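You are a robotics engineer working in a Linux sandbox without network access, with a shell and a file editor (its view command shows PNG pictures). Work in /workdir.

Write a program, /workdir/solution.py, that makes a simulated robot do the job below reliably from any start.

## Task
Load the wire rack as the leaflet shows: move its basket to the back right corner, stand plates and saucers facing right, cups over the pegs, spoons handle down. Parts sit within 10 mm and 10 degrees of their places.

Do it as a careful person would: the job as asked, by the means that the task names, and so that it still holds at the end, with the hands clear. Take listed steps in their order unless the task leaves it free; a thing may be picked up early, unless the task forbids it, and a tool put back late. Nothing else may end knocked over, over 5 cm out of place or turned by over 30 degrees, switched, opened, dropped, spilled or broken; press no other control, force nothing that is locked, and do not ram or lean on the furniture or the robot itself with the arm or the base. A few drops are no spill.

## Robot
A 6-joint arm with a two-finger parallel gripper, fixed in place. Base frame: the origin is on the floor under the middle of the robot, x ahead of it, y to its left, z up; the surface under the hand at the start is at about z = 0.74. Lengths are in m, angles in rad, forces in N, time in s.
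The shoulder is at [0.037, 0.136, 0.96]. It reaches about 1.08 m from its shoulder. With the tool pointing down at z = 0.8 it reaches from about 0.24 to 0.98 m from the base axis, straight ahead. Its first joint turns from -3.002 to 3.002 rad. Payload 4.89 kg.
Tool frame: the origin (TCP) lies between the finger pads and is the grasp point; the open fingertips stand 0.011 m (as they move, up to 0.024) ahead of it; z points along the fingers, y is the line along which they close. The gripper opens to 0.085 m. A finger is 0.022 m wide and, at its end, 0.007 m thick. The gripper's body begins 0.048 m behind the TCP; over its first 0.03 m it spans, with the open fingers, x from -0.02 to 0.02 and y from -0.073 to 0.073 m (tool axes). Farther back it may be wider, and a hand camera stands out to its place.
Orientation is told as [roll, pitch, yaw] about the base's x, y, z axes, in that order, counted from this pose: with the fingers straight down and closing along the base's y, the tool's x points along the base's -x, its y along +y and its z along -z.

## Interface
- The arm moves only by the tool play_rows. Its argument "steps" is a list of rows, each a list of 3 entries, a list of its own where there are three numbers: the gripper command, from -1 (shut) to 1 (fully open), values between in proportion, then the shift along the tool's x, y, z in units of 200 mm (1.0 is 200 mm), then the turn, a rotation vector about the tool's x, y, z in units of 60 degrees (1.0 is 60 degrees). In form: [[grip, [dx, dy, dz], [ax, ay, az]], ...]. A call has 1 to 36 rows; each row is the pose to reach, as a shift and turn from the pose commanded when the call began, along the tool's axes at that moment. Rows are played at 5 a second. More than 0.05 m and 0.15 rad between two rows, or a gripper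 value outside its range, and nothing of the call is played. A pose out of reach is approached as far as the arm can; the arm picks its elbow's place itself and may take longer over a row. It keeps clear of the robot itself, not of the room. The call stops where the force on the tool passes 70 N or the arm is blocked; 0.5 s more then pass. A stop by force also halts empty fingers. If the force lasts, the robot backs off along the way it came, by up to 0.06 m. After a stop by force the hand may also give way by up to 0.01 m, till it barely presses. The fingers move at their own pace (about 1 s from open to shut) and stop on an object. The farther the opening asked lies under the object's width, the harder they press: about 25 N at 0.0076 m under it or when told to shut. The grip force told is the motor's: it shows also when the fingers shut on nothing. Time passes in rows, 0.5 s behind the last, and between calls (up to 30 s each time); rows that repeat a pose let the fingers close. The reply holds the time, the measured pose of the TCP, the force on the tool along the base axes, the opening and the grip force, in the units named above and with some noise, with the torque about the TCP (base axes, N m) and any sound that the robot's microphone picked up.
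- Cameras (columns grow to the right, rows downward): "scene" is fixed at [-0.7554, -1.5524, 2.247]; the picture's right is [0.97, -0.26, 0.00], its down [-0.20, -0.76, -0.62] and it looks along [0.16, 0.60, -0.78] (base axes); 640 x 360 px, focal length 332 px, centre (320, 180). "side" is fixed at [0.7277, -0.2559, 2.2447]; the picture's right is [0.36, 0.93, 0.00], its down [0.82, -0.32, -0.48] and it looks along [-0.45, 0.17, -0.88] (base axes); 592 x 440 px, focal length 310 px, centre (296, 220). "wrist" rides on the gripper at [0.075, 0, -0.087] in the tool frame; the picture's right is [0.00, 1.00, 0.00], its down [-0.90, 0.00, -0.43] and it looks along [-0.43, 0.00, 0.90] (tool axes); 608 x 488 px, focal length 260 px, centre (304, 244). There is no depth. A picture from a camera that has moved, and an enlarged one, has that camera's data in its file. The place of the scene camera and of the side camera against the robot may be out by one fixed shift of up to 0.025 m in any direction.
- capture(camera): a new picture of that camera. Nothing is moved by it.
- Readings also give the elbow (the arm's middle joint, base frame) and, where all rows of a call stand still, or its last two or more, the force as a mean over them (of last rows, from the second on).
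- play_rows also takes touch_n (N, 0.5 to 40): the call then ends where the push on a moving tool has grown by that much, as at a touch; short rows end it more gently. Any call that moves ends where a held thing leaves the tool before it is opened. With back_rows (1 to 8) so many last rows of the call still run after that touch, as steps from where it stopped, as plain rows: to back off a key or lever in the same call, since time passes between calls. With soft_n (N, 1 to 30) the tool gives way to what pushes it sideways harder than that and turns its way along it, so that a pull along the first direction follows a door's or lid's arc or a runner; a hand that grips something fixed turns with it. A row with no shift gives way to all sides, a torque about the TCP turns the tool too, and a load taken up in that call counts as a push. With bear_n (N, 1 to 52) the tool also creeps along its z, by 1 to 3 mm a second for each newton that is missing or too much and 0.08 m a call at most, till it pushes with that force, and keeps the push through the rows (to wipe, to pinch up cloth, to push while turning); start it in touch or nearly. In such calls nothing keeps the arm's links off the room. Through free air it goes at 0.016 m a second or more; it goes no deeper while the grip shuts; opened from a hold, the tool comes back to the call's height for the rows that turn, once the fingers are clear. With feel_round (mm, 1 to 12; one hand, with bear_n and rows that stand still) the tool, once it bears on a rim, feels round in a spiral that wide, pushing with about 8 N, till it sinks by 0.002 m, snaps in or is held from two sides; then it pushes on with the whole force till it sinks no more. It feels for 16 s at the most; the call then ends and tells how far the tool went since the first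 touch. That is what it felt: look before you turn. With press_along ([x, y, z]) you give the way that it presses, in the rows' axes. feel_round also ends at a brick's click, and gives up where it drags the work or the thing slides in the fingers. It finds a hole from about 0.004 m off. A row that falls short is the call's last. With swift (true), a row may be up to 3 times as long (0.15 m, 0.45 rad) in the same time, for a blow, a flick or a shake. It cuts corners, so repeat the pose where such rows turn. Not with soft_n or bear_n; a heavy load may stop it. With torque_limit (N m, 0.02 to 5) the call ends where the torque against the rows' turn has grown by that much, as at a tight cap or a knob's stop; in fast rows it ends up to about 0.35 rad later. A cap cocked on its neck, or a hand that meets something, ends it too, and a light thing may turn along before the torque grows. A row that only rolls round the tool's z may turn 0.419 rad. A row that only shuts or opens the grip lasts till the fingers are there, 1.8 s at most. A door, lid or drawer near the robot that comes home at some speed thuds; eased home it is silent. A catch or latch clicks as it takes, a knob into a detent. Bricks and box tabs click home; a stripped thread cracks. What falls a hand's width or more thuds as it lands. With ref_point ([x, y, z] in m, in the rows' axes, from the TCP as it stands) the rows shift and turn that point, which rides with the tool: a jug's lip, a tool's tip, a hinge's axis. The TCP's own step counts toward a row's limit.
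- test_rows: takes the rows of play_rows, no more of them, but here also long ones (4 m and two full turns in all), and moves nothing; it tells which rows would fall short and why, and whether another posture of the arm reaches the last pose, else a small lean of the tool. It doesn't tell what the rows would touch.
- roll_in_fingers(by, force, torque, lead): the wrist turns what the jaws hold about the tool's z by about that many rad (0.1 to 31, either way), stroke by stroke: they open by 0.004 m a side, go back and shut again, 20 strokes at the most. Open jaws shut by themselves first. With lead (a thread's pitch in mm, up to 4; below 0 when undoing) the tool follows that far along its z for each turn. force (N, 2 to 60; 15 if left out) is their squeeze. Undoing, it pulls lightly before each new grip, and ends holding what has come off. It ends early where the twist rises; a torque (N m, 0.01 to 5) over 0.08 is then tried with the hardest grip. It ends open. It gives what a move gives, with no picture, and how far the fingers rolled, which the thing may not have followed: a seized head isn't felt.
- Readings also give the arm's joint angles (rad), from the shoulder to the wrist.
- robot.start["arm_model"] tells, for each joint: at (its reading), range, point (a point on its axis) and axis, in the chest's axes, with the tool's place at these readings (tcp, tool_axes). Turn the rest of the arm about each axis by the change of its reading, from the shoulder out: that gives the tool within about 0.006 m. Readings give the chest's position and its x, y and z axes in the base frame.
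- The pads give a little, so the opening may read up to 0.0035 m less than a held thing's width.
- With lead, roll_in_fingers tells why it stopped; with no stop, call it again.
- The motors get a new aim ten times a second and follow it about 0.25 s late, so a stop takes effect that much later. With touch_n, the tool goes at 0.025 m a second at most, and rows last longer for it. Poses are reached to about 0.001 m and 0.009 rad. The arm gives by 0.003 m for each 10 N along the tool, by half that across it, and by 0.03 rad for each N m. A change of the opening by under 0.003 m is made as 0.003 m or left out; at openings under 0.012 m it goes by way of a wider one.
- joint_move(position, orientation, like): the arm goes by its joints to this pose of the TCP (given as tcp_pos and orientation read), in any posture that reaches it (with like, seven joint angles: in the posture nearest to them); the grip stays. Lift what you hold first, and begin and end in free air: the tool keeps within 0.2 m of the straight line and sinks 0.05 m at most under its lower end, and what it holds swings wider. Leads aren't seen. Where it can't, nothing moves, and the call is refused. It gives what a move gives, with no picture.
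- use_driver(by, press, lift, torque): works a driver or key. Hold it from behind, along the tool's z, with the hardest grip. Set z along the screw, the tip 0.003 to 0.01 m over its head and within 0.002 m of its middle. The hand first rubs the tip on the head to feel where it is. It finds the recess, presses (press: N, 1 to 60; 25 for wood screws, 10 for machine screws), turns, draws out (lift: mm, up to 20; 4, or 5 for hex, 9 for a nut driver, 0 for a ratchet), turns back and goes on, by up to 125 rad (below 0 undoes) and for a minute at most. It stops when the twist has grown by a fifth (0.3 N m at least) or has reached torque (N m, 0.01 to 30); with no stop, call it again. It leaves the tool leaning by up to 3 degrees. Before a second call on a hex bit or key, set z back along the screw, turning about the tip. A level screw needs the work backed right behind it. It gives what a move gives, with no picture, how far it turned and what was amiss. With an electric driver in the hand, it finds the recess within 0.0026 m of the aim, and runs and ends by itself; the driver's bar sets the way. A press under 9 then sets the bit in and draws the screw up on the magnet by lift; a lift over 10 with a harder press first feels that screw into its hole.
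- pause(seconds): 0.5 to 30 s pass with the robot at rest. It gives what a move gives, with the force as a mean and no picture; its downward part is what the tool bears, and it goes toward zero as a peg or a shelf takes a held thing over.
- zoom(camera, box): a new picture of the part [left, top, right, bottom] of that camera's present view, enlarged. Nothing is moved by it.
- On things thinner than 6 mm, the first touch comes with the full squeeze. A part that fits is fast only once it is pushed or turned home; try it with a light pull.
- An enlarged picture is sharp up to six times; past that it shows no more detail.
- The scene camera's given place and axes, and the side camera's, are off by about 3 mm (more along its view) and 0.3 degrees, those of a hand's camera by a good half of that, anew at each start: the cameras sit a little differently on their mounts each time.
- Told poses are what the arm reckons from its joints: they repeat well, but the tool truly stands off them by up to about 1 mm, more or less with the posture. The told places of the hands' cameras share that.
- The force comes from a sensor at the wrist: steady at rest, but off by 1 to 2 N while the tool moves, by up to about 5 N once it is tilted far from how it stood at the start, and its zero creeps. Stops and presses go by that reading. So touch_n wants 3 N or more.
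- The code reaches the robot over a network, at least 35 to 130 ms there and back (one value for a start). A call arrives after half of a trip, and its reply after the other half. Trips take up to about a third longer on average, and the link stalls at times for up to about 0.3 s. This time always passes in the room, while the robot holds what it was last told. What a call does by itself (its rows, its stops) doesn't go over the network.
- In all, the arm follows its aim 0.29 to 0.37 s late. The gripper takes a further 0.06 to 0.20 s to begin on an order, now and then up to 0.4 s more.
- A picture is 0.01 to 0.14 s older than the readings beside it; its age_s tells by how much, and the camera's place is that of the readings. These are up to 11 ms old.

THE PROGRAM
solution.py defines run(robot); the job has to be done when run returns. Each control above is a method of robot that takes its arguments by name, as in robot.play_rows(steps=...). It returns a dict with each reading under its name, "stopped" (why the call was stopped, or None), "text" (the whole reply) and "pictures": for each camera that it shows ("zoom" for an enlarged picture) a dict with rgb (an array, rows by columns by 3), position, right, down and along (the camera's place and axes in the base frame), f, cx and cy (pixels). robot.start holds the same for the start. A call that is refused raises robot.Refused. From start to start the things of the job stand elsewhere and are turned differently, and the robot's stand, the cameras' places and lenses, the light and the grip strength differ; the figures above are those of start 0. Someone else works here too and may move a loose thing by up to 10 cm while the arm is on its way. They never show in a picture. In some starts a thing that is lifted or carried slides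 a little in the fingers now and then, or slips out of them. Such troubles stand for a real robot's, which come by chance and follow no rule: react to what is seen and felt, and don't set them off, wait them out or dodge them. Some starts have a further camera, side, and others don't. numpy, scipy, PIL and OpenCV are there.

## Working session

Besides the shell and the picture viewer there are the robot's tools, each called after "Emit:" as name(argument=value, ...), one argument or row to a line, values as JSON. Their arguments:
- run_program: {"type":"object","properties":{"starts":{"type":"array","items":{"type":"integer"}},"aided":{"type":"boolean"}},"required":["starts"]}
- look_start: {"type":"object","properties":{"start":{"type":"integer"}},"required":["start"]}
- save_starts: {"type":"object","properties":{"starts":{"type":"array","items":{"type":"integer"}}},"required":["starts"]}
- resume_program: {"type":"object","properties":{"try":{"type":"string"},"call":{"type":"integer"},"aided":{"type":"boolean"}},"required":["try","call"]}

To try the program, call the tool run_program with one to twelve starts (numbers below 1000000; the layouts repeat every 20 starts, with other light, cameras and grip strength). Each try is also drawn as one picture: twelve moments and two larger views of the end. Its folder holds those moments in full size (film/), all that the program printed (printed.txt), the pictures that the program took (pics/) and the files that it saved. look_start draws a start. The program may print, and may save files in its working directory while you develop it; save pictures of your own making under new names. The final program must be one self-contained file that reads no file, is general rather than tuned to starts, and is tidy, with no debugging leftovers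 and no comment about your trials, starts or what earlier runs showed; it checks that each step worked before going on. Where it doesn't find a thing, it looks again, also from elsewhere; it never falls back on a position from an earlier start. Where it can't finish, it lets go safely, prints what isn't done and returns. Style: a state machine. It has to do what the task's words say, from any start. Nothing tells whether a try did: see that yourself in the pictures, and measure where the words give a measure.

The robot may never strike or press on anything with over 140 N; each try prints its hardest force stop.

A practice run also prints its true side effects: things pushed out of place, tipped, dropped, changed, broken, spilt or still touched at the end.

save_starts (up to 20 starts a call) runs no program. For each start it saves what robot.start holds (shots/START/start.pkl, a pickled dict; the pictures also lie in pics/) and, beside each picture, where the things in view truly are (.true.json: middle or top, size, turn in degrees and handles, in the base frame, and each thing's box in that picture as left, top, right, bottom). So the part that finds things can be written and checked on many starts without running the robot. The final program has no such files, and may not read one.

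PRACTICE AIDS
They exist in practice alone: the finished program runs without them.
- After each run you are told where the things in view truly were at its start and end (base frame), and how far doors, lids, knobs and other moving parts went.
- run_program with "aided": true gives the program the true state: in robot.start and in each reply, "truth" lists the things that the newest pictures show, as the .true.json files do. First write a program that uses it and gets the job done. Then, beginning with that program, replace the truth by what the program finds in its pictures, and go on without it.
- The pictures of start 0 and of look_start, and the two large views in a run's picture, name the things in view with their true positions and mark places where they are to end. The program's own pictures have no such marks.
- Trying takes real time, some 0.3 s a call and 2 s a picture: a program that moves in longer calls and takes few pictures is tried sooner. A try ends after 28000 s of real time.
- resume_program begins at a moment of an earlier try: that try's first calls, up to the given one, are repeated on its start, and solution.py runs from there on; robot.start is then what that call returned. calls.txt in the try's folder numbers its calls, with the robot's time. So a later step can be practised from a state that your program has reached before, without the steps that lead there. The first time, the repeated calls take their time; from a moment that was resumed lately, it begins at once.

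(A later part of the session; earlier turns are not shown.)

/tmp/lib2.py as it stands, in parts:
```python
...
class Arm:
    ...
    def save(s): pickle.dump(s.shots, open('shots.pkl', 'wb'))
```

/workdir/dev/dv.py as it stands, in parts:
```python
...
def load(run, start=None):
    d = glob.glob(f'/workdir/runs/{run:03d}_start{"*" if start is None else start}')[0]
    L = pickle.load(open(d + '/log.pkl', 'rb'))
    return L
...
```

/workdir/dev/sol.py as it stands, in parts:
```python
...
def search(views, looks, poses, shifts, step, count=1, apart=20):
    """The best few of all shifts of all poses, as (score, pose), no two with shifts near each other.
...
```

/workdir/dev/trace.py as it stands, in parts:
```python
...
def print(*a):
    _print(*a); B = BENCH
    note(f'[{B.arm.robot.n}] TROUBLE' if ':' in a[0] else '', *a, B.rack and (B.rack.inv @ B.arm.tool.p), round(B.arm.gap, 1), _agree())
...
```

View /tmp/redo31.png

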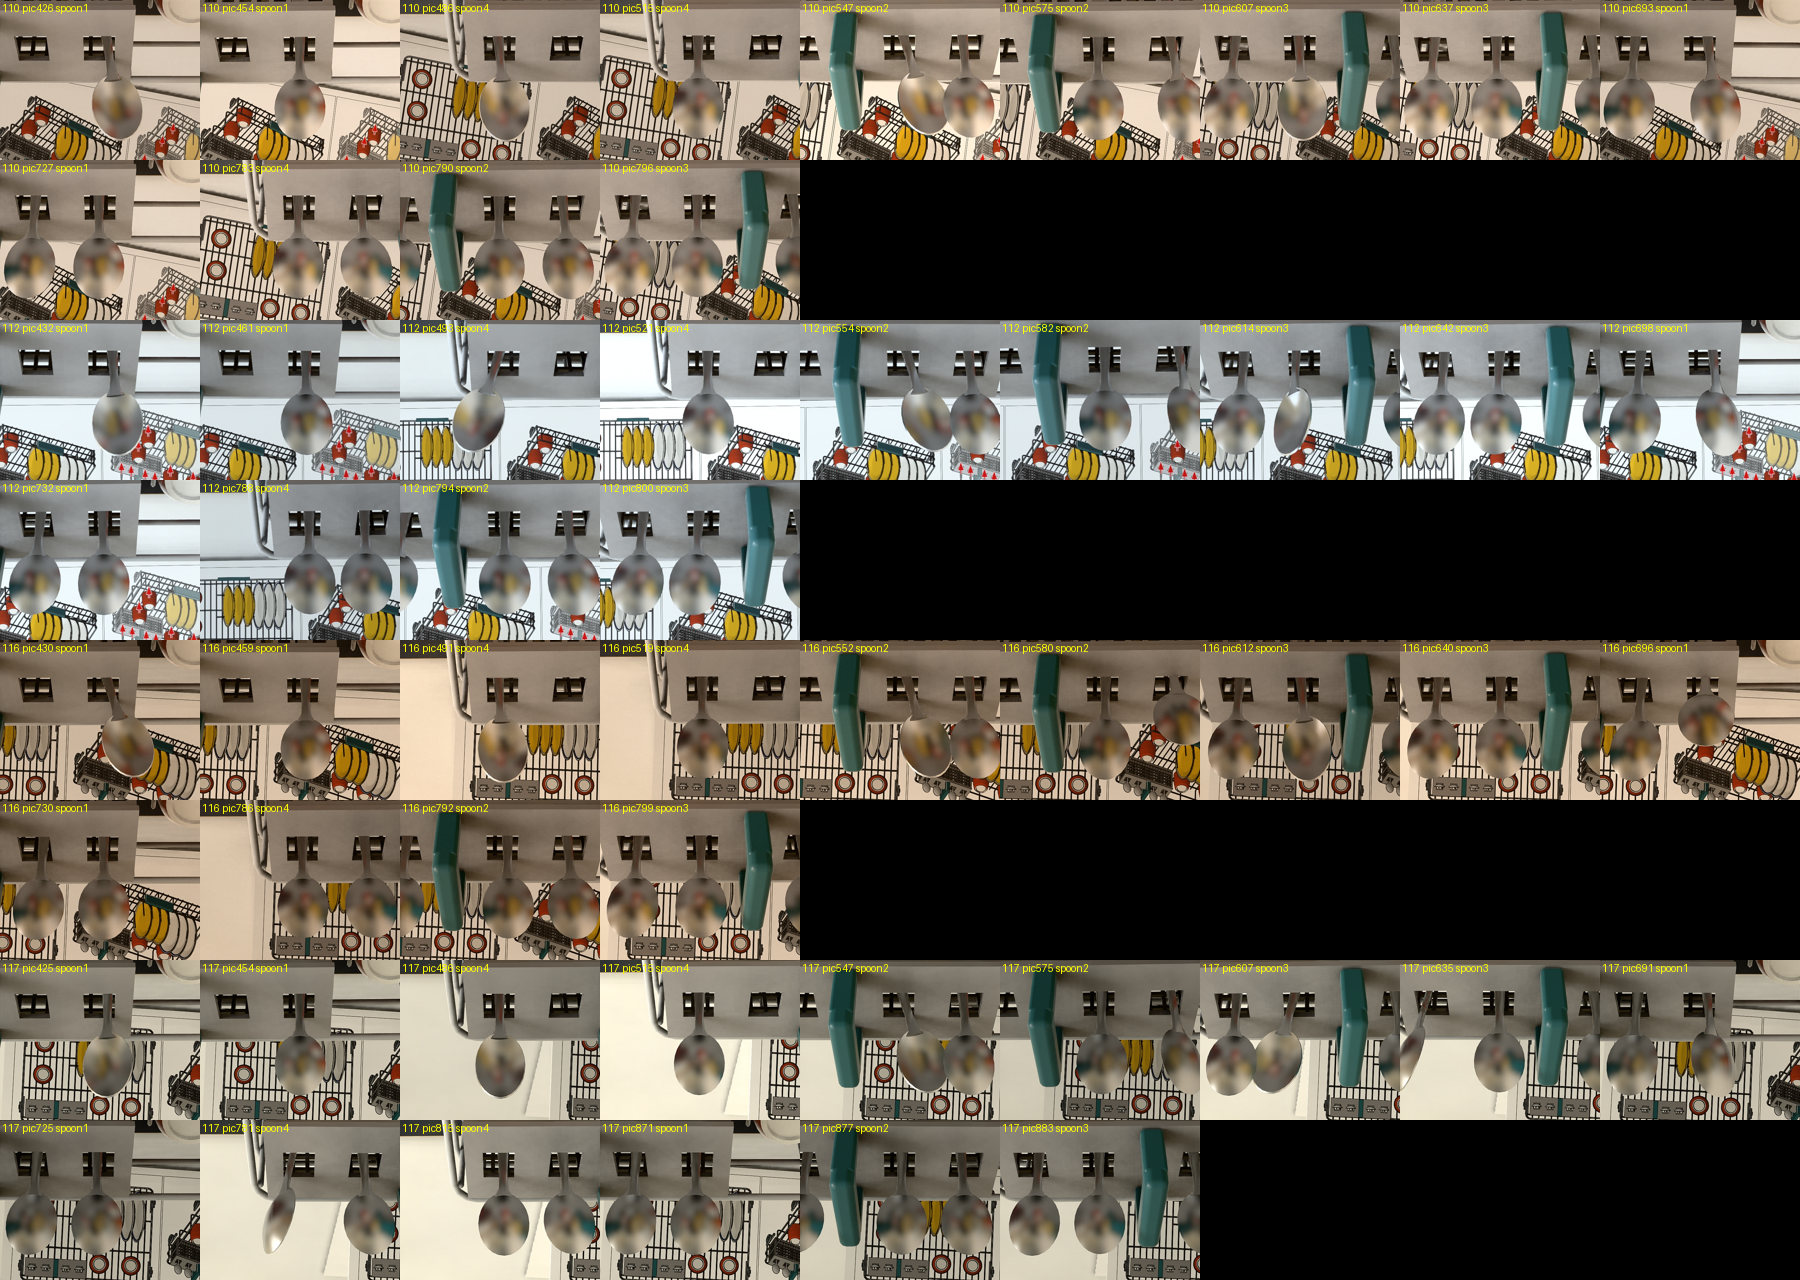

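Emit:
run_program(
  starts=[120,121,122,123,124,125,126,127,128,129],
)

```text
start 120: the program ran to its end; ended at 1018 s after 656 calls; force stops 0; side effects: none; picture: runs/032_start120/film.png
truly, at the start (base frame, m): slotted basket middle [0.53, 0.242, 0.844], turned -90.0 degrees; tea plate middle [0.558, 0.446, 0.845], turned -90.0 degrees; tea plate middle [0.558, 0.584, 0.845], turned -90.0 degrees; tea plate middle [0.558, 0.481, 0.845], turned -90.0 degrees; small saucer middle [0.558, 0.409, 0.835], turned -90.0 degrees; small saucer middle [0.558, 0.547, 0.835], turned -90.0 degrees; small saucer middle [0.558, 0.512, 0.835], turned -90.0 degrees; demitasse cup middle [0.618, -0.08, 0.792], turned -90.0 degrees; coffee spoon middle [0.502, -0.052, 0.773], turned 0.0 degrees; demitasse cup middle [0.618, -0.18, 0.792], turned -90.0 degrees; coffee spoon middle [0.501, -0.105, 0.773], turned 0.0 degrees; demitasse cup middle [0.706, -0.08, 0.792], turned -90.0 degrees; coffee spoon middle [0.501, -0.158, 0.773], turned 0.0 degrees; demitasse cup middle [0.706, -0.18, 0.792], turned -90.0 degrees; coffee spoon middle [0.501, -0.211, 0.773], turned 0.0 degrees; small wire rack middle [0.585, 0.185, 0.814], turned -90.0 degrees
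truly, at the end (base frame, m): slotted basket middle [0.69, 0.1, 0.844], turned -90.0 degrees; tea plate middle [0.53, 0.331, 0.859], turned -91.0 degrees; tea plate middle [0.53, 0.268, 0.859], turned -88.0 degrees; tea plate middle [0.53, 0.299, 0.859], turned -90.0 degrees; small saucer middle [0.53, 0.235, 0.848], turned -97.0 degrees; small saucer middle [0.53, 0.173, 0.848], turned -95.0 degrees; small saucer middle [0.53, 0.204, 0.849], turned -92.0 degrees; demitasse cup middle [0.674, 0.312, 0.812], turned 180.0 degrees; coffee spoon middle [0.694, 0.166, 0.852], turned 0.0 degrees; demitasse cup middle [0.593, 0.059, 0.812], turned -20.0 degrees; coffee spoon middle [0.695, 0.034, 0.852], turned 0.0 degrees; demitasse cup middle [0.673, 0.221, 0.812], turned 45.0 degrees; coffee spoon middle [0.694, 0.128, 0.852], turned 0.0 degrees; demitasse cup middle [0.502, 0.057, 0.812], turned -45.0 degrees; coffee spoon middle [0.695, 0.071, 0.852], turned 1.0 degrees; small wire rack middle [0.585, 0.185, 0.814], turned -90.0 degrees
The rack is loaded.

start 121: the program ran to its end; ended at 1022 s after 654 calls; force stops 0; side effects: none; picture: runs/032_start121/film.png
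truly, at the start (base frame, m): slotted basket middle [0.53, 0.142, 0.844], turned -90.0 degrees; tea plate middle [0.558, 0.346, 0.845], turned -90.0 degrees; tea plate middle [0.558, 0.484, 0.845], turned -90.0 degrees; tea plate middle [0.558, 0.381, 0.845], turned -90.0 degrees; small saucer middle [0.558, 0.309, 0.835], turned -90.0 degrees; small saucer middle [0.558, 0.447, 0.835], turned -90.0 degrees; small saucer middle [0.558, 0.412, 0.835], turned -90.0 degrees; demitasse cup middle [0.618, -0.18, 0.792], turned -90.0 degrees; coffee spoon middle [0.502, -0.152, 0.773], turned 0.0 degrees; demitasse cup middle [0.618, -0.28, 0.792], turned -90.0 degrees; coffee spoon middle [0.501, -0.205, 0.773], turned 0.0 degrees; demitasse cup middle [0.706, -0.18, 0.792], turned -90.0 degrees; coffee spoon middle [0.501, -0.258, 0.773], turned 0.0 degrees; demitasse cup middle [0.706, -0.28, 0.792], turned -90.0 degrees; coffee spoon middle [0.501, -0.311, 0.773], turned 0.0 degrees; small wire rack middle [0.585, 0.085, 0.814], turned -90.0 degrees
truly, at the end (base frame, m): slotted basket middle [0.69, -0.001, 0.844], turned -90.0 degrees; tea plate middle [0.53, 0.23, 0.859], turned -88.0 degrees; tea plate middle [0.53, 0.169, 0.86], turned -86.0 degrees; tea plate middle [0.53, 0.199, 0.859], turned -89.0 degrees; small saucer middle [0.53, 0.135, 0.849], turned -97.0 degrees; small saucer middle [0.53, 0.073, 0.848], turned -89.0 degrees; small saucer middle [0.53, 0.105, 0.849], turned -91.0 degrees; demitasse cup middle [0.673, 0.211, 0.812], turned 0.0 degrees; coffee spoon middle [0.694, 0.065, 0.852], turned 0.0 degrees; demitasse cup middle [0.593, -0.042, 0.812], turned -15.0 degrees; coffee spoon middle [0.694, -0.067, 0.852], turned 1.0 degrees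; demitasse cup middle [0.673, 0.121, 0.812], turned -135.0 degrees; coffee spoon middle [0.694, 0.027, 0.852], turned 0.0 degrees; demitasse cup middle [0.502, -0.042, 0.812], turned -46.0 degrees; coffee spoon middle [0.694, -0.031, 0.852], turned -1.0 degrees; small wire rack middle [0.585, 0.085, 0.814], turned -90.0 degrees
The rack is loaded.

start 122: the program ran to its end; ended at 1087 s after 649 calls; force stops 0; side effects: none; picture: runs/032_start122/film.png
truly, at the start (base frame, m): slotted basket middle [0.63, 0.092, 0.844], turned -90.0 degrees; tea plate middle [0.658, 0.296, 0.845], turned -90.0 degrees; tea plate middle [0.658, 0.434, 0.845], turned -90.0 degrees; tea plate middle [0.658, 0.331, 0.845], turned -90.0 degrees; small saucer middle [0.658, 0.259, 0.835], turned -90.0 degrees; small saucer middle [0.658, 0.397, 0.835], turned -90.0 degrees; demitasse cup middle [0.718, -0.23, 0.792], turned -90.0 degrees; coffee spoon middle [0.602, -0.202, 0.773], turned 0.0 degrees; demitasse cup middle [0.718, -0.33, 0.792], turned -90.0 degrees; coffee spoon middle [0.602, -0.255, 0.773], turned 0.0 degrees; demitasse cup middle [0.806, -0.23, 0.792], turned -90.0 degrees; coffee spoon middle [0.602, -0.308, 0.773], turned 0.0 degrees; demitasse cup middle [0.806, -0.33, 0.792], turned -90.0 degrees; coffee spoon middle [0.602, -0.361, 0.773], turned 0.0 degrees; small wire rack middle [0.685, 0.035, 0.814], turned -90.0 degrees; rack kit board middle [0.688, 0.035, 0.796], turned -90.0 degrees
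truly, at the end (base frame, m): slotted basket middle [0.789, -0.051, 0.844], turned -90.0 degrees; tea plate middle [0.63, 0.181, 0.86], turned -92.0 degrees; tea plate middle [0.63, 0.119, 0.86], turned -92.0 degrees; tea plate middle [0.63, 0.15, 0.86], turned -89.0 degrees; small saucer middle [0.63, 0.086, 0.849], turned -96.0 degrees; small saucer middle [0.63, 0.024, 0.849], turned -94.0 degrees; small saucer middle [0.63, 0.054, 0.848], turned -92.0 degrees; demitasse cup middle [0.773, 0.161, 0.812], turned 0.0 degrees; coffee spoon middle [0.793, 0.015, 0.852], turned 1.0 degrees; demitasse cup middle [0.693, -0.09, 0.812], turned 180.0 degrees; coffee spoon middle [0.794, -0.119, 0.852], turned 0.0 degrees; demitasse cup middle [0.773, 0.071, 0.812], turned -105.0 degrees; coffee spoon middle [0.793, -0.023, 0.852], turned -1.0 degrees; demitasse cup middle [0.601, -0.092, 0.812], turned -39.0 degrees; coffee spoon middle [0.794, -0.078, 0.852], turned 0.0 degrees; small wire rack middle [0.685, 0.035, 0.814], turned -90.0 degrees
The rack is loaded.

start 123: the program ran to its end; ended at 1059 s after 653 calls; force stops 0; side effects: none; picture: runs/032_start123/film.png
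truly, at the start (base frame, m): slotted basket middle [0.53, 0.292, 0.844], turned -90.0 degrees; tea plate middle [0.558, 0.496, 0.845], turned -90.0 degrees; tea plate middle [0.558, 0.634, 0.845], turned -90.0 degrees; tea plate middle [0.558, 0.531, 0.845], turned -90.0 degrees; small saucer middle [0.558, 0.459, 0.835], turned -90.0 degrees; small saucer middle [0.558, 0.597, 0.835], turned -90.0 degrees; small saucer middle [0.558, 0.562, 0.835], turned -90.0 degrees; demitasse cup middle [0.618, -0.03, 0.792], turned -90.0 degrees; coffee spoon middle [0.502, -0.002, 0.773], turned 0.0 degrees; demitasse cup middle [0.618, -0.13, 0.792], turned -90.0 degrees; coffee spoon middle [0.501, -0.055, 0.773], turned 0.0 degrees; demitasse cup middle [0.706, -0.03, 0.792], turned -90.0 degrees; coffee spoon middle [0.501, -0.108, 0.773], turned 0.0 degrees; demitasse cup middle [0.706, -0.13, 0.792], turned -90.0 degrees; coffee spoon middle [0.501, -0.161, 0.773], turned 0.0 degrees
truly, at the end (base frame, m): slotted basket middle [0.69, 0.149, 0.844], turned -90.0 degrees; tea plate middle [0.53, 0.38, 0.859], turned -91.0 degrees; tea plate middle [0.53, 0.319, 0.86], turned -88.0 degrees; tea plate middle [0.53, 0.349, 0.859], turned -91.0 degrees; small saucer middle [0.53, 0.285, 0.849], turned -96.0 degrees; small saucer middle [0.53, 0.224, 0.849], turned -88.0 degrees; small saucer middle [0.53, 0.254, 0.849], turned -92.0 degrees; demitasse cup middle [0.672, 0.36, 0.812], turned 0.0 degrees; coffee spoon middle [0.694, 0.216, 0.852], turned 0.0 degrees; demitasse cup middle [0.592, 0.107, 0.812], turned -15.0 degrees; coffee spoon middle [0.695, 0.082, 0.852], turned 1.0 degrees; demitasse cup middle [0.673, 0.27, 0.812], turned 91.0 degrees; coffee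 spoon middle [0.694, 0.179, 0.852], turned 0.0 degrees; demitasse cup middle [0.502, 0.108, 0.812], turned -45.0 degrees; coffee spoon middle [0.694, 0.12, 0.852], turned 1.0 degrees; small wire rack middle [0.585, 0.235, 0.814], turned -90.0 degrees
The rack is loaded.

start 124: the program ran to its end; ended at 1152 s after 744 calls; force stops 0; side effects: none; picture: runs/032_start124/film.png
truly, at the start (base frame, m): slotted basket middle [0.53, 0.192, 0.844], turned -90.0 degrees; tea plate middle [0.558, 0.396, 0.845], turned -90.0 degrees; tea plate middle [0.558, 0.534, 0.845], turned -90.0 degrees; tea plate middle [0.558, 0.431, 0.845], turned -90.0 degrees; small saucer middle [0.558, 0.359, 0.835], turned -90.0 degrees; small saucer middle [0.558, 0.497, 0.835], turned -90.0 degrees; demitasse cup middle [0.618, -0.13, 0.792], turned -90.0 degrees; coffee spoon middle [0.502, -0.102, 0.773], turned 0.0 degrees; demitasse cup middle [0.618, -0.23, 0.792], turned -90.0 degrees; coffee spoon middle [0.502, -0.155, 0.773], turned 0.0 degrees; demitasse cup middle [0.706, -0.13, 0.792], turned -90.0 degrees; coffee spoon middle [0.502, -0.208, 0.773], turned 0.0 degrees; demitasse cup middle [0.706, -0.23, 0.792], turned -90.0 degrees; coffee spoon middle [0.502, -0.261, 0.773], turned 0.0 degrees; small wire rack middle [0.585, 0.135, 0.814], turned -90.0 degrees; rack kit board middle [0.588, 0.135, 0.796], turned -90.0 degrees
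truly, at the end (base frame, m): slotted basket middle [0.688, 0.05, 0.844], turned -90.0 degrees; tea plate middle [0.53, 0.28, 0.859], turned -96.0 degrees; tea plate middle [0.53, 0.218, 0.859], turned -90.0 degrees; tea plate middle [0.53, 0.249, 0.859], turned -90.0 degrees; small saucer middle [0.53, 0.185, 0.849], turned -99.0 degrees; small saucer middle [0.53, 0.124, 0.849], turned -91.0 degrees; small saucer middle [0.53, 0.155, 0.849], turned -98.0 degrees; demitasse cup middle [0.671, 0.26, 0.812], turned 0.0 degrees; coffee spoon middle [0.692, 0.115, 0.852], turned 1.0 degrees; demitasse cup middle [0.593, 0.009, 0.812], turned -180.0 degrees; coffee spoon middle [0.688, -0.021, 0.852], turned -101.0 degrees; demitasse cup middle [0.673, 0.17, 0.812], turned -90.0 degrees; coffee spoon middle [0.693, 0.079, 0.852], turned 0.0 degrees; demitasse cup middle [0.502, 0.008, 0.812], turned -45.0 degrees; coffee spoon middle [0.693, 0.022, 0.852], turned 0.0 degrees; small wire rack middle [0.585, 0.135, 0.814], turned -90.0 degrees
The rack is loaded.

start 125: the program ran to its end; ended at 1167 s after 740 calls; force stops 0; side effects: none; picture: runs/032_start125/film.png
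truly, at the start (base frame, m): slotted basket middle [0.63, 0.092, 0.844], turned -90.0 degrees; tea plate middle [0.658, 0.296, 0.845], turned -90.0 degrees; tea plate middle [0.658, 0.434, 0.845], turned -90.0 degrees; tea plate middle [0.658, 0.331, 0.845], turned -90.0 degrees; small saucer middle [0.658, 0.259, 0.835], turned -90.0 degrees; small saucer middle [0.658, 0.397, 0.835], turned -90.0 degrees; small saucer middle [0.658, 0.362, 0.835], turned -90.0 degrees; demitasse cup middle [0.718, -0.23, 0.792], turned -90.0 degrees; coffee spoon middle [0.602, -0.202, 0.773], turned 0.0 degrees; demitasse cup middle [0.718, -0.33, 0.792], turned -90.0 degrees; coffee spoon middle [0.601, -0.255, 0.773], turned 0.0 degrees; demitasse cup middle [0.806, -0.23, 0.792], turned -90.0 degrees; coffee spoon middle [0.601, -0.308, 0.773], turned 0.0 degrees; demitasse cup middle [0.806, -0.33, 0.792], turned -90.0 degrees; coffee spoon middle [0.601, -0.361, 0.773], turned 0.0 degrees; small wire rack middle [0.685, 0.035, 0.814], turned -90.0 degrees
truly, at the end (base frame, m): slotted basket middle [0.788, -0.05, 0.844], turned -89.0 degrees; tea plate middle [0.63, 0.181, 0.86], turned -90.0 degrees; tea plate middle [0.63, 0.118, 0.859], turned -88.0 degrees; tea plate middle [0.63, 0.15, 0.86], turned -91.0 degrees; small saucer middle [0.63, 0.086, 0.849], turned -98.0 degrees; small saucer middle [0.63, 0.023, 0.849], turned -93.0 degrees; small saucer middle [0.63, 0.055, 0.849], turned -94.0 degrees; demitasse cup middle [0.772, 0.161, 0.812], turned -1.0 degrees; coffee spoon middle [0.791, 0.015, 0.852], turned 2.0 degrees; demitasse cup middle [0.692, -0.091, 0.812], turned -180.0 degrees; coffee spoon middle [0.794, -0.119, 0.852], turned 1.0 degrees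; demitasse cup middle [0.773, 0.071, 0.812], turned -105.0 degrees; coffee spoon middle [0.792, -0.022, 0.852], turned 1.0 degrees; demitasse cup middle [0.603, -0.092, 0.812], turned -45.0 degrees; coffee spoon middle [0.793, -0.081, 0.852], turned 2.0 degrees; small wire rack middle [0.685, 0.035, 0.814], turned -90.0 degrees
The rack is loaded.

start 126: the program ran to its end; ended at 1043 s after 652 calls; force stops 0; side effects: none; picture: runs/032_start126/film.png
truly, at the start (base frame, m): slotted basket middle [0.239, 0.44, 0.844], turned -45.0 degrees; tea plate middle [0.115, 0.604, 0.845], turned -45.0 degrees; tea plate middle [0.017, 0.701, 0.845], turned -45.0 degrees; tea plate middle [0.09, 0.628, 0.845], turned -45.0 degrees; small saucer middle [0.141, 0.577, 0.835], turned -45.0 degrees; small saucer middle [0.043, 0.675, 0.835], turned -45.0 degrees; demitasse cup middle [0.529, 0.274, 0.792], turned -45.0 degrees; coffee spoon middle [0.427, 0.212, 0.773], turned 45.0 degrees; demitasse cup middle [0.6, 0.204, 0.792], turned -45.0 degrees; coffee spoon middle [0.464, 0.174, 0.773], turned 45.0 degrees; demitasse cup middle [0.591, 0.337, 0.792], turned -45.0 degrees; coffee spoon middle [0.502, 0.137, 0.773], turned 45.0 degrees; demitasse cup middle [0.662, 0.266, 0.792], turned -45.0 degrees; coffee spoon middle [0.539, 0.099, 0.773], turned 45.0 degrees; small wire rack middle [0.318, 0.439, 0.814], turned -45.0 degrees; rack kit board middle [0.32, 0.441, 0.796], turned -45.0 degrees
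truly, at the end (base frame, m): slotted basket middle [0.452, 0.453, 0.844], turned -45.0 degrees; tea plate middle [0.176, 0.503, 0.86], turned -49.0 degrees; tea plate middle [0.22, 0.458, 0.859], turned -44.0 degrees; tea plate middle [0.198, 0.48, 0.859], turned -41.0 degrees; small saucer middle [0.243, 0.435, 0.849], turned -48.0 degrees; small saucer middle [0.288, 0.391, 0.849], turned -40.0 degrees; small saucer middle [0.266, 0.413, 0.848], turned -46.0 degrees; demitasse cup middle [0.292, 0.591, 0.812], turned -135.0 degrees; coffee spoon middle [0.406, 0.504, 0.852], turned 46.0 degrees; demitasse cup middle [0.412, 0.356, 0.812], turned -135.0 degrees; coffee spoon middle [0.501, 0.41, 0.852], turned 46.0 degrees; demitasse cup middle [0.355, 0.526, 0.812], turned -60.0 degrees; coffee spoon middle [0.435, 0.476, 0.852], turned 45.0 degrees; demitasse cup middle [0.349, 0.292, 0.812], turned 0.0 degrees; coffee spoon middle [0.475, 0.436, 0.852], turned 45.0 degrees; small wire rack middle [0.318, 0.439, 0.814], turned -45.0 degrees
The rack is loaded.

start 127: the program ran to its end; ended at 1086 s after 650 calls; force stops 0; side effects: none; picture: runs/032_start127/film.png
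truly, at the start (base frame, m): slotted basket middle [0.58, 0.142, 0.844], turned -90.0 degrees; tea plate middle [0.608, 0.346, 0.845], turned -90.0 degrees; tea plate middle [0.608, 0.484, 0.845], turned -90.0 degrees; tea plate middle [0.608, 0.381, 0.845], turned -90.0 degrees; small saucer middle [0.608, 0.309, 0.835], turned -90.0 degrees; small saucer middle [0.608, 0.447, 0.835], turned -90.0 degrees; small saucer middle [0.608, 0.412, 0.835], turned -90.0 degrees; demitasse cup middle [0.668, -0.18, 0.792], turned -90.0 degrees; coffee spoon middle [0.552, -0.152, 0.773], turned 0.0 degrees; demitasse cup middle [0.668, -0.28, 0.792], turned -90.0 degrees; coffee spoon middle [0.551, -0.205, 0.773], turned 0.0 degrees; demitasse cup middle [0.756, -0.18, 0.792], turned -90.0 degrees; coffee spoon middle [0.551, -0.258, 0.773], turned 0.0 degrees; demitasse cup middle [0.756, -0.28, 0.792], turned -90.0 degrees; coffee spoon middle [0.551, -0.311, 0.773], turned 0.0 degrees; small wire rack middle [0.635, 0.085, 0.814], turned -90.0 degrees
truly, at the end (base frame, m): slotted basket middle [0.74, -0.002, 0.844], turned -90.0 degrees; tea plate middle [0.58, 0.23, 0.859], turned -89.0 degrees; tea plate middle [0.58, 0.169, 0.86], turned -81.0 degrees; tea plate middle [0.58, 0.199, 0.859], turned -87.0 degrees; small saucer middle [0.58, 0.135, 0.849], turned -97.0 degrees; small saucer middle [0.58, 0.073, 0.849], turned -92.0 degrees; small saucer middle [0.58, 0.103, 0.848], turned -88.0 degrees; demitasse cup middle [0.722, 0.21, 0.812], turned 0.0 degrees; coffee spoon middle [0.745, 0.064, 0.852], turned 0.0 degrees; demitasse cup middle [0.642, -0.043, 0.812], turned -15.0 degrees; coffee spoon middle [0.744, -0.069, 0.852], turned 0.0 degrees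; demitasse cup middle [0.723, 0.121, 0.812], turned -90.0 degrees; coffee spoon middle [0.745, 0.028, 0.852], turned -1.0 degrees; demitasse cup middle [0.553, -0.041, 0.812], turned -45.0 degrees; coffee spoon middle [0.745, -0.03, 0.852], turned 1.0 degrees; small wire rack middle [0.635, 0.085, 0.814], turned -90.0 degrees
The rack is loaded.

start 128: the program ran to its end; ended at 1034 s after 655 calls; force stops 0; side effects: none; picture: runs/032_start128/film.png
truly, at the start (base frame, m): slotted basket middle [0.53, 0.192, 0.844], turned -90.0 degrees; tea plate middle [0.558, 0.396, 0.845], turned -90.0 degrees; tea plate middle [0.558, 0.534, 0.845], turned -90.0 degrees; tea plate middle [0.558, 0.431, 0.845], turned -90.0 degrees; small saucer middle [0.558, 0.359, 0.835], turned -90.0 degrees; small saucer middle [0.558, 0.497, 0.835], turned -90.0 degrees; small saucer middle [0.558, 0.462, 0.835], turned -90.0 degrees; demitasse cup middle [0.618, -0.13, 0.792], turned -90.0 degrees; coffee spoon middle [0.502, -0.102, 0.773], turned 0.0 degrees; demitasse cup middle [0.618, -0.23, 0.792], turned -90.0 degrees; coffee spoon middle [0.502, -0.155, 0.773], turned 0.0 degrees; demitasse cup middle [0.706, -0.13, 0.792], turned -90.0 degrees; coffee spoon middle [0.502, -0.208, 0.773], turned 0.0 degrees; demitasse cup middle [0.706, -0.23, 0.792], turned -90.0 degrees; coffee spoon middle [0.502, -0.261, 0.773], turned 0.0 degrees; small wire rack middle [0.585, 0.135, 0.814], turned -90.0 degrees
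truly, at the end (base frame, m): slotted basket middle [0.69, 0.05, 0.844], turned -90.0 degrees; tea plate middle [0.53, 0.28, 0.859], turned -86.0 degrees; tea plate middle [0.53, 0.219, 0.86], turned -85.0 degrees; tea plate middle [0.53, 0.25, 0.86], turned -88.0 degrees; small saucer middle [0.53, 0.186, 0.849], turned -99.0 degrees; small saucer middle [0.53, 0.124, 0.849], turned -90.0 degrees; small saucer middle [0.53, 0.154, 0.848], turned -87.0 degrees; demitasse cup middle [0.673, 0.261, 0.812], turned 0.0 degrees; coffee spoon middle [0.694, 0.117, 0.852], turned 1.0 degrees; demitasse cup middle [0.594, 0.008, 0.812], turned -15.0 degrees; coffee spoon middle [0.695, -0.016, 0.852], turned 0.0 degrees; demitasse cup middle [0.674, 0.172, 0.812], turned 90.0 degrees; coffee spoon middle [0.695, 0.079, 0.852], turned 1.0 degrees; demitasse cup middle [0.503, 0.009, 0.812], turned 135.0 degrees; coffee spoon middle [0.695, 0.022, 0.852], turned 0.0 degrees; small wire rack middle [0.585, 0.135, 0.814], turned -90.0 degrees
The rack is loaded.

start 129: the program ran to its end; ended at 1232 s after 746 calls; force stops 0; side effects: none; picture: runs/032_start129/film.png
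truly, at the start (base frame, m): slotted basket middle [0.53, 0.242, 0.844], turned -90.0 degrees; tea plate middle [0.558, 0.446, 0.845], turned -90.0 degrees; tea plate middle [0.558, 0.584, 0.845], turned -90.0 degrees; tea plate middle [0.558, 0.481, 0.845], turned -90.0 degrees; small saucer middle [0.558, 0.409, 0.835], turned -90.0 degrees; small saucer middle [0.558, 0.547, 0.835], turned -90.0 degrees; small saucer middle [0.558, 0.512, 0.835], turned -90.0 degrees; demitasse cup middle [0.618, -0.08, 0.792], turned -90.0 degrees; coffee spoon middle [0.502, -0.052, 0.773], turned 0.0 degrees; demitasse cup middle [0.618, -0.18, 0.792], turned -90.0 degrees; coffee spoon middle [0.502, -0.105, 0.773], turned 0.0 degrees; demitasse cup middle [0.706, -0.08, 0.792], turned -90.0 degrees; coffee spoon middle [0.502, -0.158, 0.773], turned 0.0 degrees; demitasse cup middle [0.706, -0.18, 0.792], turned -90.0 degrees; coffee spoon middle [0.502, -0.211, 0.773], turned 0.0 degrees
truly, at the end (base frame, m): slotted basket middle [0.688, 0.099, 0.844], turned -91.0 degrees; tea plate middle [0.53, 0.33, 0.859], turned -93.0 degrees; tea plate middle [0.53, 0.269, 0.859], turned -88.0 degrees; tea plate middle [0.53, 0.3, 0.86], turned -88.0 degrees; small saucer middle [0.53, 0.236, 0.849], turned -97.0 degrees; small saucer middle [0.53, 0.173, 0.849], turned -92.0 degrees; small saucer middle [0.53, 0.205, 0.849], turned -91.0 degrees; demitasse cup middle [0.673, 0.311, 0.812], turned 0.0 degrees; coffee spoon middle [0.694, 0.164, 0.852], turned -2.0 degrees; demitasse cup middle [0.592, 0.059, 0.812], turned -180.0 degrees; coffee spoon middle [0.691, 0.038, 0.852], turned 52.0 degrees; demitasse cup middle [0.673, 0.221, 0.812], turned -105.0 degrees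; coffee spoon middle [0.693, 0.126, 0.852], turned -2.0 degrees; demitasse cup middle [0.503, 0.059, 0.812], turned -45.0 degrees; coffee spoon middle [0.692, 0.071, 0.852], turned 0.0 degrees; small wire rack middle [0.585, 0.185, 0.814], turned -90.0 degrees
The rack is loaded.
```

```bash
cd /workdir && cat > /tmp/seq.py <<'E'
from PIL import Image, ImageDraw
import glob, json, numpy as np, sys
def seq(run,o):
    f=sorted(glob.glob(f'runs/{run}/pics/*_zoom.json'), key=lambda p:int(p.split('/')[-1].split('_')[0]))
    out=[]
    for i,p in enumerate(f):
        c=json.load(open(p)); pos=np.array(c['position'])*1000-(*o,762)
        for k,h in enumerate((66,28,-28,-66)):
            if np.linalg.norm(pos-(104-170,-85+h,101+40+165))<14: out.append((int(p.split('/')[-1].split('_')[0]),k+1,f[i-1:i+2]))
    return out
if __name__=='__main__':
    W,H=400,320
    im=Image.new('RGB',(W*3,H*4)); r=0
    for run,o in (('032_start124',(588,135)),('032_start129',(588,185))):
        s=seq(run,o); print(run,[(a,b) for a,b,_ in s])
        for a,b,fs in [x for x in s if x[1]==4][-2:]:
            for k,p in enumerate(fs):
                t=Image.open(p[:-4]+'png').convert('RGB').resize((W,H)); ImageDraw.Draw(t).text((2,2),f'{run} pic{a} spoon{b}',fill=(255,0,0))
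                im.paste(t,(W*k,H*r))
            r+=1
    im.save('/tmp/odd32.png')
E
python3 /tmp/seq.py
```

```text
032_start124 [(431, 1), (460, 1), (492, 4), (520, 4), (553, 2), (581, 2), (613, 3), (641, 3), (697, 1), (731, 1), (787, 4), (793, 2), (799, 3)]
032_start129 [(426, 1), (455, 1), (487, 4), (515, 4), (548, 2), (576, 2), (608, 3), (636, 3), (692, 1), (698, 4), (732, 4), (788, 1), (794, 2), (801, 3)]
```

View /tmp/odd32.png

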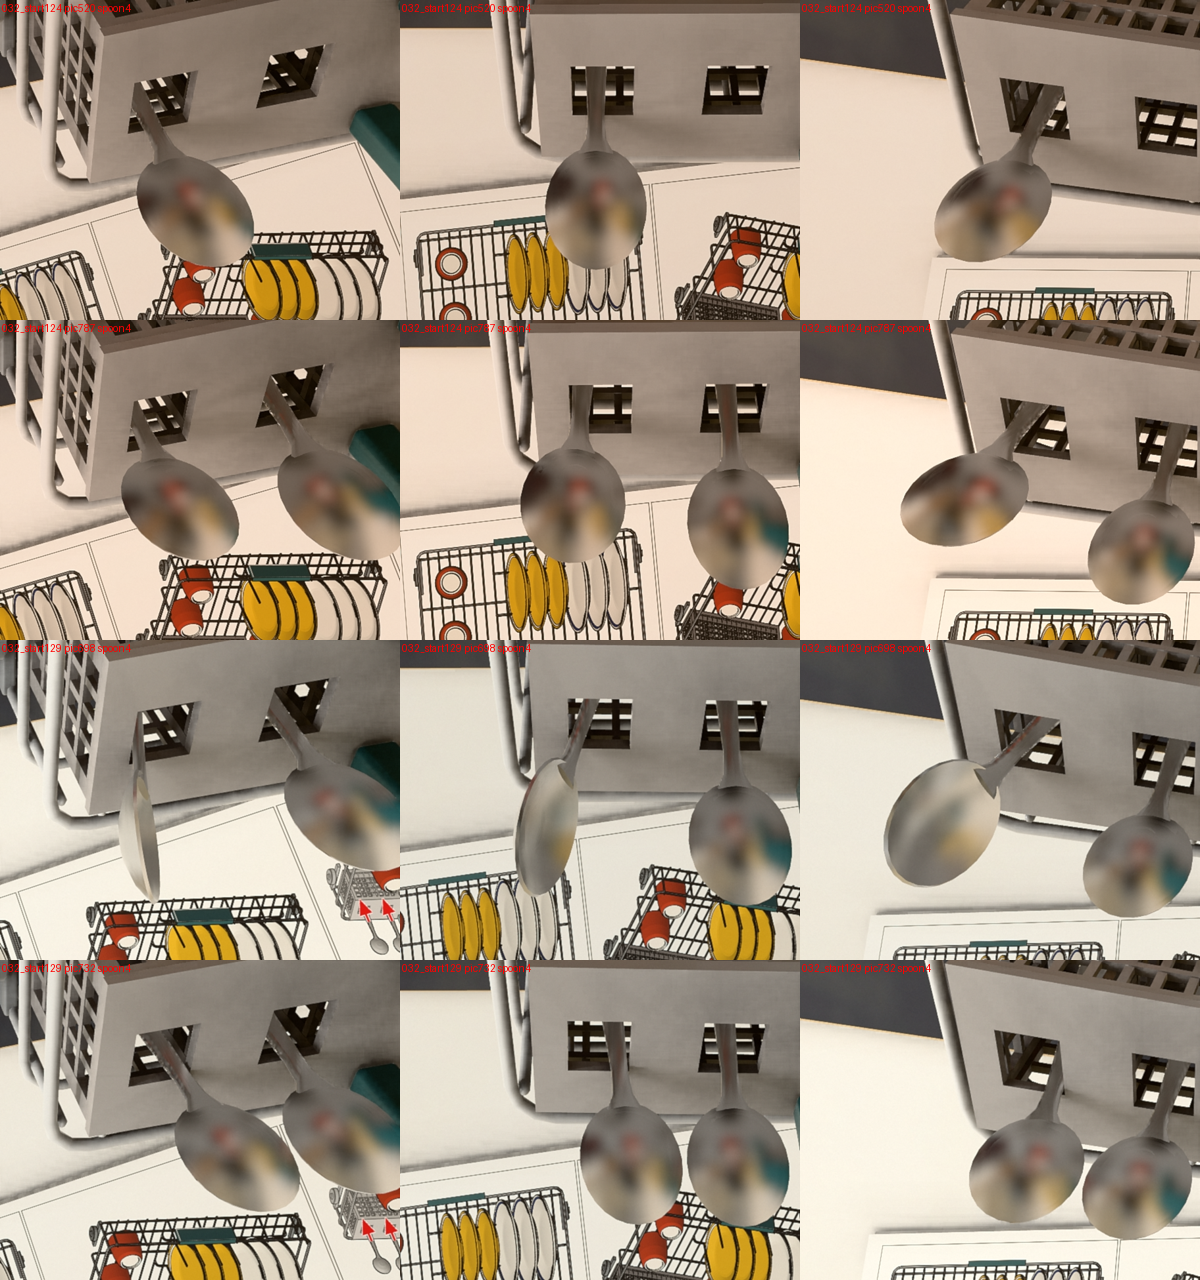

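```bash
cd /workdir && cp solution.py dev/final_v5.py && cp -r dev/parts dev/parts_v5 && cat > solution.py <<'E'
def run(robot):
    for t in robot.capture(camera='wrist')['truth']:
        print(t['name'], [round(v*1000) for v in t['centre']], t['yaw'], t['tilt'])
E
tail -2 runs/032_start124/calls.txt runs/032_start129/calls.txt
python3 - <<'E'
import glob,re,collections
import numpy as np
S=collections.defaultdict(list)
for f in sorted(glob.glob('runs/02[1-9]_*/log.txt')+glob.glob('runs/030_*/log.txt')):
    for l in open(f):
        m=re.search(r'spoon (\d) exam bad \[\s*(\S+)\s+(\S+)\s+(\S+?)\s*\] lean\[\s*(\S+)\s+(\S+?)\s*\] f(\S+)',l)
        if m and abs(float(m[7]))>90:
            k=int(m[1]); h=-85+(66,28,-28,-66)[k-1]; out=1 if k<3 else -1
            bowl=(float(m[3])-h+45*np.sin(np.radians(float(m[6]))))*out
            S[k].append((round(bowl),round(float(m[5])),round((float(m[7]))%360-180)))
for k in sorted(S): print(k,len(S[k]),'bowl outward mm:',sorted(b for b,_,_ in S[k]),'\n   twist',sorted(abs(t) for _,_,t in S[k]))
E
```

```text
1 33 bowl outward mm: [-12, -3, -1, -1, 0, 0, 0, 1, 2, 2, 4, 5, 5, 8, 9, 9, 10, 10, 12, 13, 13, 13, 13, 13, 13, 13, 13, 13, 13, 14, 14, 14, 15] 
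   twist [0, 0, 1, 1, 1, 1, 1, 1, 1, 2, 2, 2, 2, 2, 3, 3, 5, 5, 5, 5, 5, 6, 7, 8, 9, 9, 11, 12, 13, 13, 16, 28, 31]
2 31 bowl outward mm: [-9, -9, -9, -8, -8, -8, -8, -8, -8, -8, -8, -8, -8, -7, -7, -7, -7, -7, -7, -7, -7, -6, -4, 0, 2, 2, 3, 5, 6, 11, 13] 
   twist [0, 0, 0, 0, 0, 0, 1, 1, 1, 1, 1, 1, 3, 3, 4, 4, 5, 6, 7, 7, 7, 8, 8, 9, 9, 10, 11, 11, 14, 25, 43]
3 30 bowl outward mm: [-16, -15, -9, -9, -8, -8, -8, -8, -8, -8, -7, -7, -7, -7, -7, -7, -7, -7, -7, -7, -7, -6, -3, 2, 3, 4, 5, 8, 11, 11] 
   twist [0, 0, 0, 1, 1, 1, 1, 2, 2, 2, 2, 2, 3, 3, 4, 7, 7, 7, 8, 8, 8, 9, 9, 12, 18, 21, 22, 41, 75, 76]
4 33 bowl outward mm: [-13, -13, -13, -13, -13, -12, -12, -12, -12, -12, -11, -5, -4, -3, -3, 0, 0, 0, 2, 3, 11, 11, 11, 12, 12, 12, 12, 12, 13, 13, 13, 14, 14] 
   twist [0, 0, 0, 0, 1, 1, 1, 1, 1, 1, 1, 1, 1, 1, 2, 2, 2, 2, 2, 2, 2, 3, 3, 3, 3, 3, 3, 3, 4, 5, 5, 8, 20]tail: option used in invalid context -- 2
```

Emit:
resume_program(
  try="032_start124",
  call=744,
  aided=true,
)

```text
start 124: the program ran to its end; ended at 1152 s after 1 calls; force stops 0; side effects: none; picture: runs/033_start124/film.png
truly, at the start (base frame, m): slotted basket middle [0.53, 0.192, 0.844], turned -90.0 degrees; tea plate middle [0.558, 0.396, 0.845], turned -90.0 degrees; tea plate middle [0.558, 0.534, 0.845], turned -90.0 degrees; tea plate middle [0.558, 0.431, 0.845], turned -90.0 degrees; small saucer middle [0.558, 0.359, 0.835], turned -90.0 degrees; small saucer middle [0.558, 0.497, 0.835], turned -90.0 degrees; demitasse cup middle [0.618, -0.13, 0.792], turned -90.0 degrees; coffee spoon middle [0.502, -0.102, 0.773], turned 0.0 degrees; demitasse cup middle [0.618, -0.23, 0.792], turned -90.0 degrees; coffee spoon middle [0.502, -0.155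, 0.773], turned 0.0 degrees; demitasse cup middle [0.706, -0.13, 0.792], turned -90.0 degrees; coffee spoon middle [0.502, -0.208, 0.773], turned 0.0 degrees; demitasse cup middle [0.706, -0.23, 0.792], turned -90.0 degrees; coffee spoon middle [0.502, -0.261, 0.773], turned 0.0 degrees; small wire rack middle [0.585, 0.135, 0.814], turned -90.0 degrees; rack kit board middle [0.588, 0.135, 0.796], turned -90.0 degrees
truly, at the end (base frame, m): slotted basket middle [0.688, 0.05, 0.844], turned -90.0 degrees; tea plate middle [0.53, 0.28, 0.859], turned -96.0 degrees; tea plate middle [0.53, 0.218, 0.859], turned -90.0 degrees; tea plate middle [0.53, 0.249, 0.859], turned -90.0 degrees; small saucer middle [0.53, 0.185, 0.849], turned -99.0 degrees; small saucer middle [0.53, 0.124, 0.849], turned -91.0 degrees; small saucer middle [0.53, 0.155, 0.849], turned -98.0 degrees; demitasse cup middle [0.671, 0.26, 0.812], turned 0.0 degrees; coffee spoon middle [0.692, 0.115, 0.852], turned 1.0 degrees; demitasse cup middle [0.593, 0.009, 0.812], turned -180.0 degrees; coffee spoon middle [0.688, -0.021, 0.852], turned -101.0 degrees; demitasse cup middle [0.673, 0.17, 0.812], turned -90.0 degrees; coffee spoon middle [0.693, 0.079, 0.852], turned 0.0 degrees; demitasse cup middle [0.502, 0.008, 0.812], turned -45.0 degrees; coffee spoon middle [0.693, 0.022, 0.852], turned 0.0 degrees; small wire rack middle [0.585, 0.135, 0.814], turned -90.0 degrees
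slotted basket [688, 50, 844] -90.0 0
tea plate [530, 280, 859] -96.0 75
tea plate [530, 218, 859] -90.0 75
tea plate [530, 249, 859] -90.0 75
small saucer [530, 185, 849] -99.0 77
small saucer [530, 124, 849] -91.0 78
small saucer [530, 155, 849] -98.0 78
demitasse cup [671, 260, 812] 0.0 0
coffee spoon [692, 115, 852] 1.0 95
demitasse cup [593, 9, 812] -180.0 0
coffee spoon [688, -21, 852] -101.0 90
demitasse cup [673, 170, 812] -90.0 0
coffee spoon [693, 79, 852] 0.0 95
demitasse cup [502, 8, 812] -45.0 0
coffee spoon [693, 22, 852] 0.0 96
small wire rack [585, 135, 814] -90.0 0
```

Emit:
resume_program(
  try="032_start129",
  call=746,
  aided=true,
)

```text
start 129: the program ran to its end; ended at 1232 s after 1 calls; force stops 0; side effects: none; picture: runs/034_start129/film.png
truly, at the start (base frame, m): slotted basket middle [0.53, 0.242, 0.844], turned -90.0 degrees; tea plate middle [0.558, 0.446, 0.845], turned -90.0 degrees; tea plate middle [0.558, 0.584, 0.845], turned -90.0 degrees; tea plate middle [0.558, 0.481, 0.845], turned -90.0 degrees; small saucer middle [0.558, 0.409, 0.835], turned -90.0 degrees; small saucer middle [0.558, 0.547, 0.835], turned -90.0 degrees; small saucer middle [0.558, 0.512, 0.835], turned -90.0 degrees; demitasse cup middle [0.618, -0.08, 0.792], turned -90.0 degrees; coffee spoon middle [0.502, -0.052, 0.773], turned 0.0 degrees; demitasse cup middle [0.618, -0.18, 0.792], turned -90.0 degrees; coffee spoon middle [0.502, -0.105, 0.773], turned 0.0 degrees; demitasse cup middle [0.706, -0.08, 0.792], turned -90.0 degrees; coffee spoon middle [0.502, -0.158, 0.773], turned 0.0 degrees; demitasse cup middle [0.706, -0.18, 0.792], turned -90.0 degrees; coffee spoon middle [0.502, -0.211, 0.773], turned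 0.0 degrees
truly, at the end (base frame, m): slotted basket middle [0.688, 0.099, 0.844], turned -91.0 degrees; tea plate middle [0.53, 0.33, 0.859], turned -93.0 degrees; tea plate middle [0.53, 0.269, 0.859], turned -88.0 degrees; tea plate middle [0.53, 0.3, 0.86], turned -88.0 degrees; small saucer middle [0.53, 0.236, 0.849], turned -97.0 degrees; small saucer middle [0.53, 0.173, 0.849], turned -92.0 degrees; small saucer middle [0.53, 0.205, 0.849], turned -91.0 degrees; demitasse cup middle [0.673, 0.311, 0.812], turned 0.0 degrees; coffee spoon middle [0.694, 0.164, 0.852], turned -2.0 degrees; demitasse cup middle [0.592, 0.059, 0.812], turned -180.0 degrees; coffee spoon middle [0.691, 0.038, 0.852], turned 52.0 degrees; demitasse cup middle [0.673, 0.221, 0.812], turned -105.0 degrees; coffee spoon middle [0.693, 0.126, 0.852], turned -2.0 degrees; demitasse cup middle [0.503, 0.059, 0.812], turned -45.0 degrees; coffee spoon middle [0.692, 0.071, 0.852], turned 0.0 degrees; small wire rack middle [0.585, 0.185, 0.814], turned -90.0 degrees
slotted basket [688, 99, 844] -91.0 0
tea plate [530, 330, 859] -93.0 75
tea plate [530, 269, 859] -88.0 77
tea plate [530, 300, 860] -88.0 78
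small saucer [530, 236, 849] -97.0 78
small saucer [530, 173, 849] -92.0 77
small saucer [530, 205, 849] -91.0 78
demitasse cup [673, 311, 812] 0.0 0
coffee spoon [694, 164, 852] -2.0 95
demitasse cup [592, 59, 812] -180.0 0
coffee spoon [691, 38, 852] 52.0 94
demitasse cup [673, 221, 812] -105.0 0
coffee spoon [693, 126, 852] -2.0 95
demitasse cup [503, 59, 812] -45.0 0
coffee spoon [692, 71, 852] 0.0 94
small wire rack [585, 185, 814] -90.0 0
```

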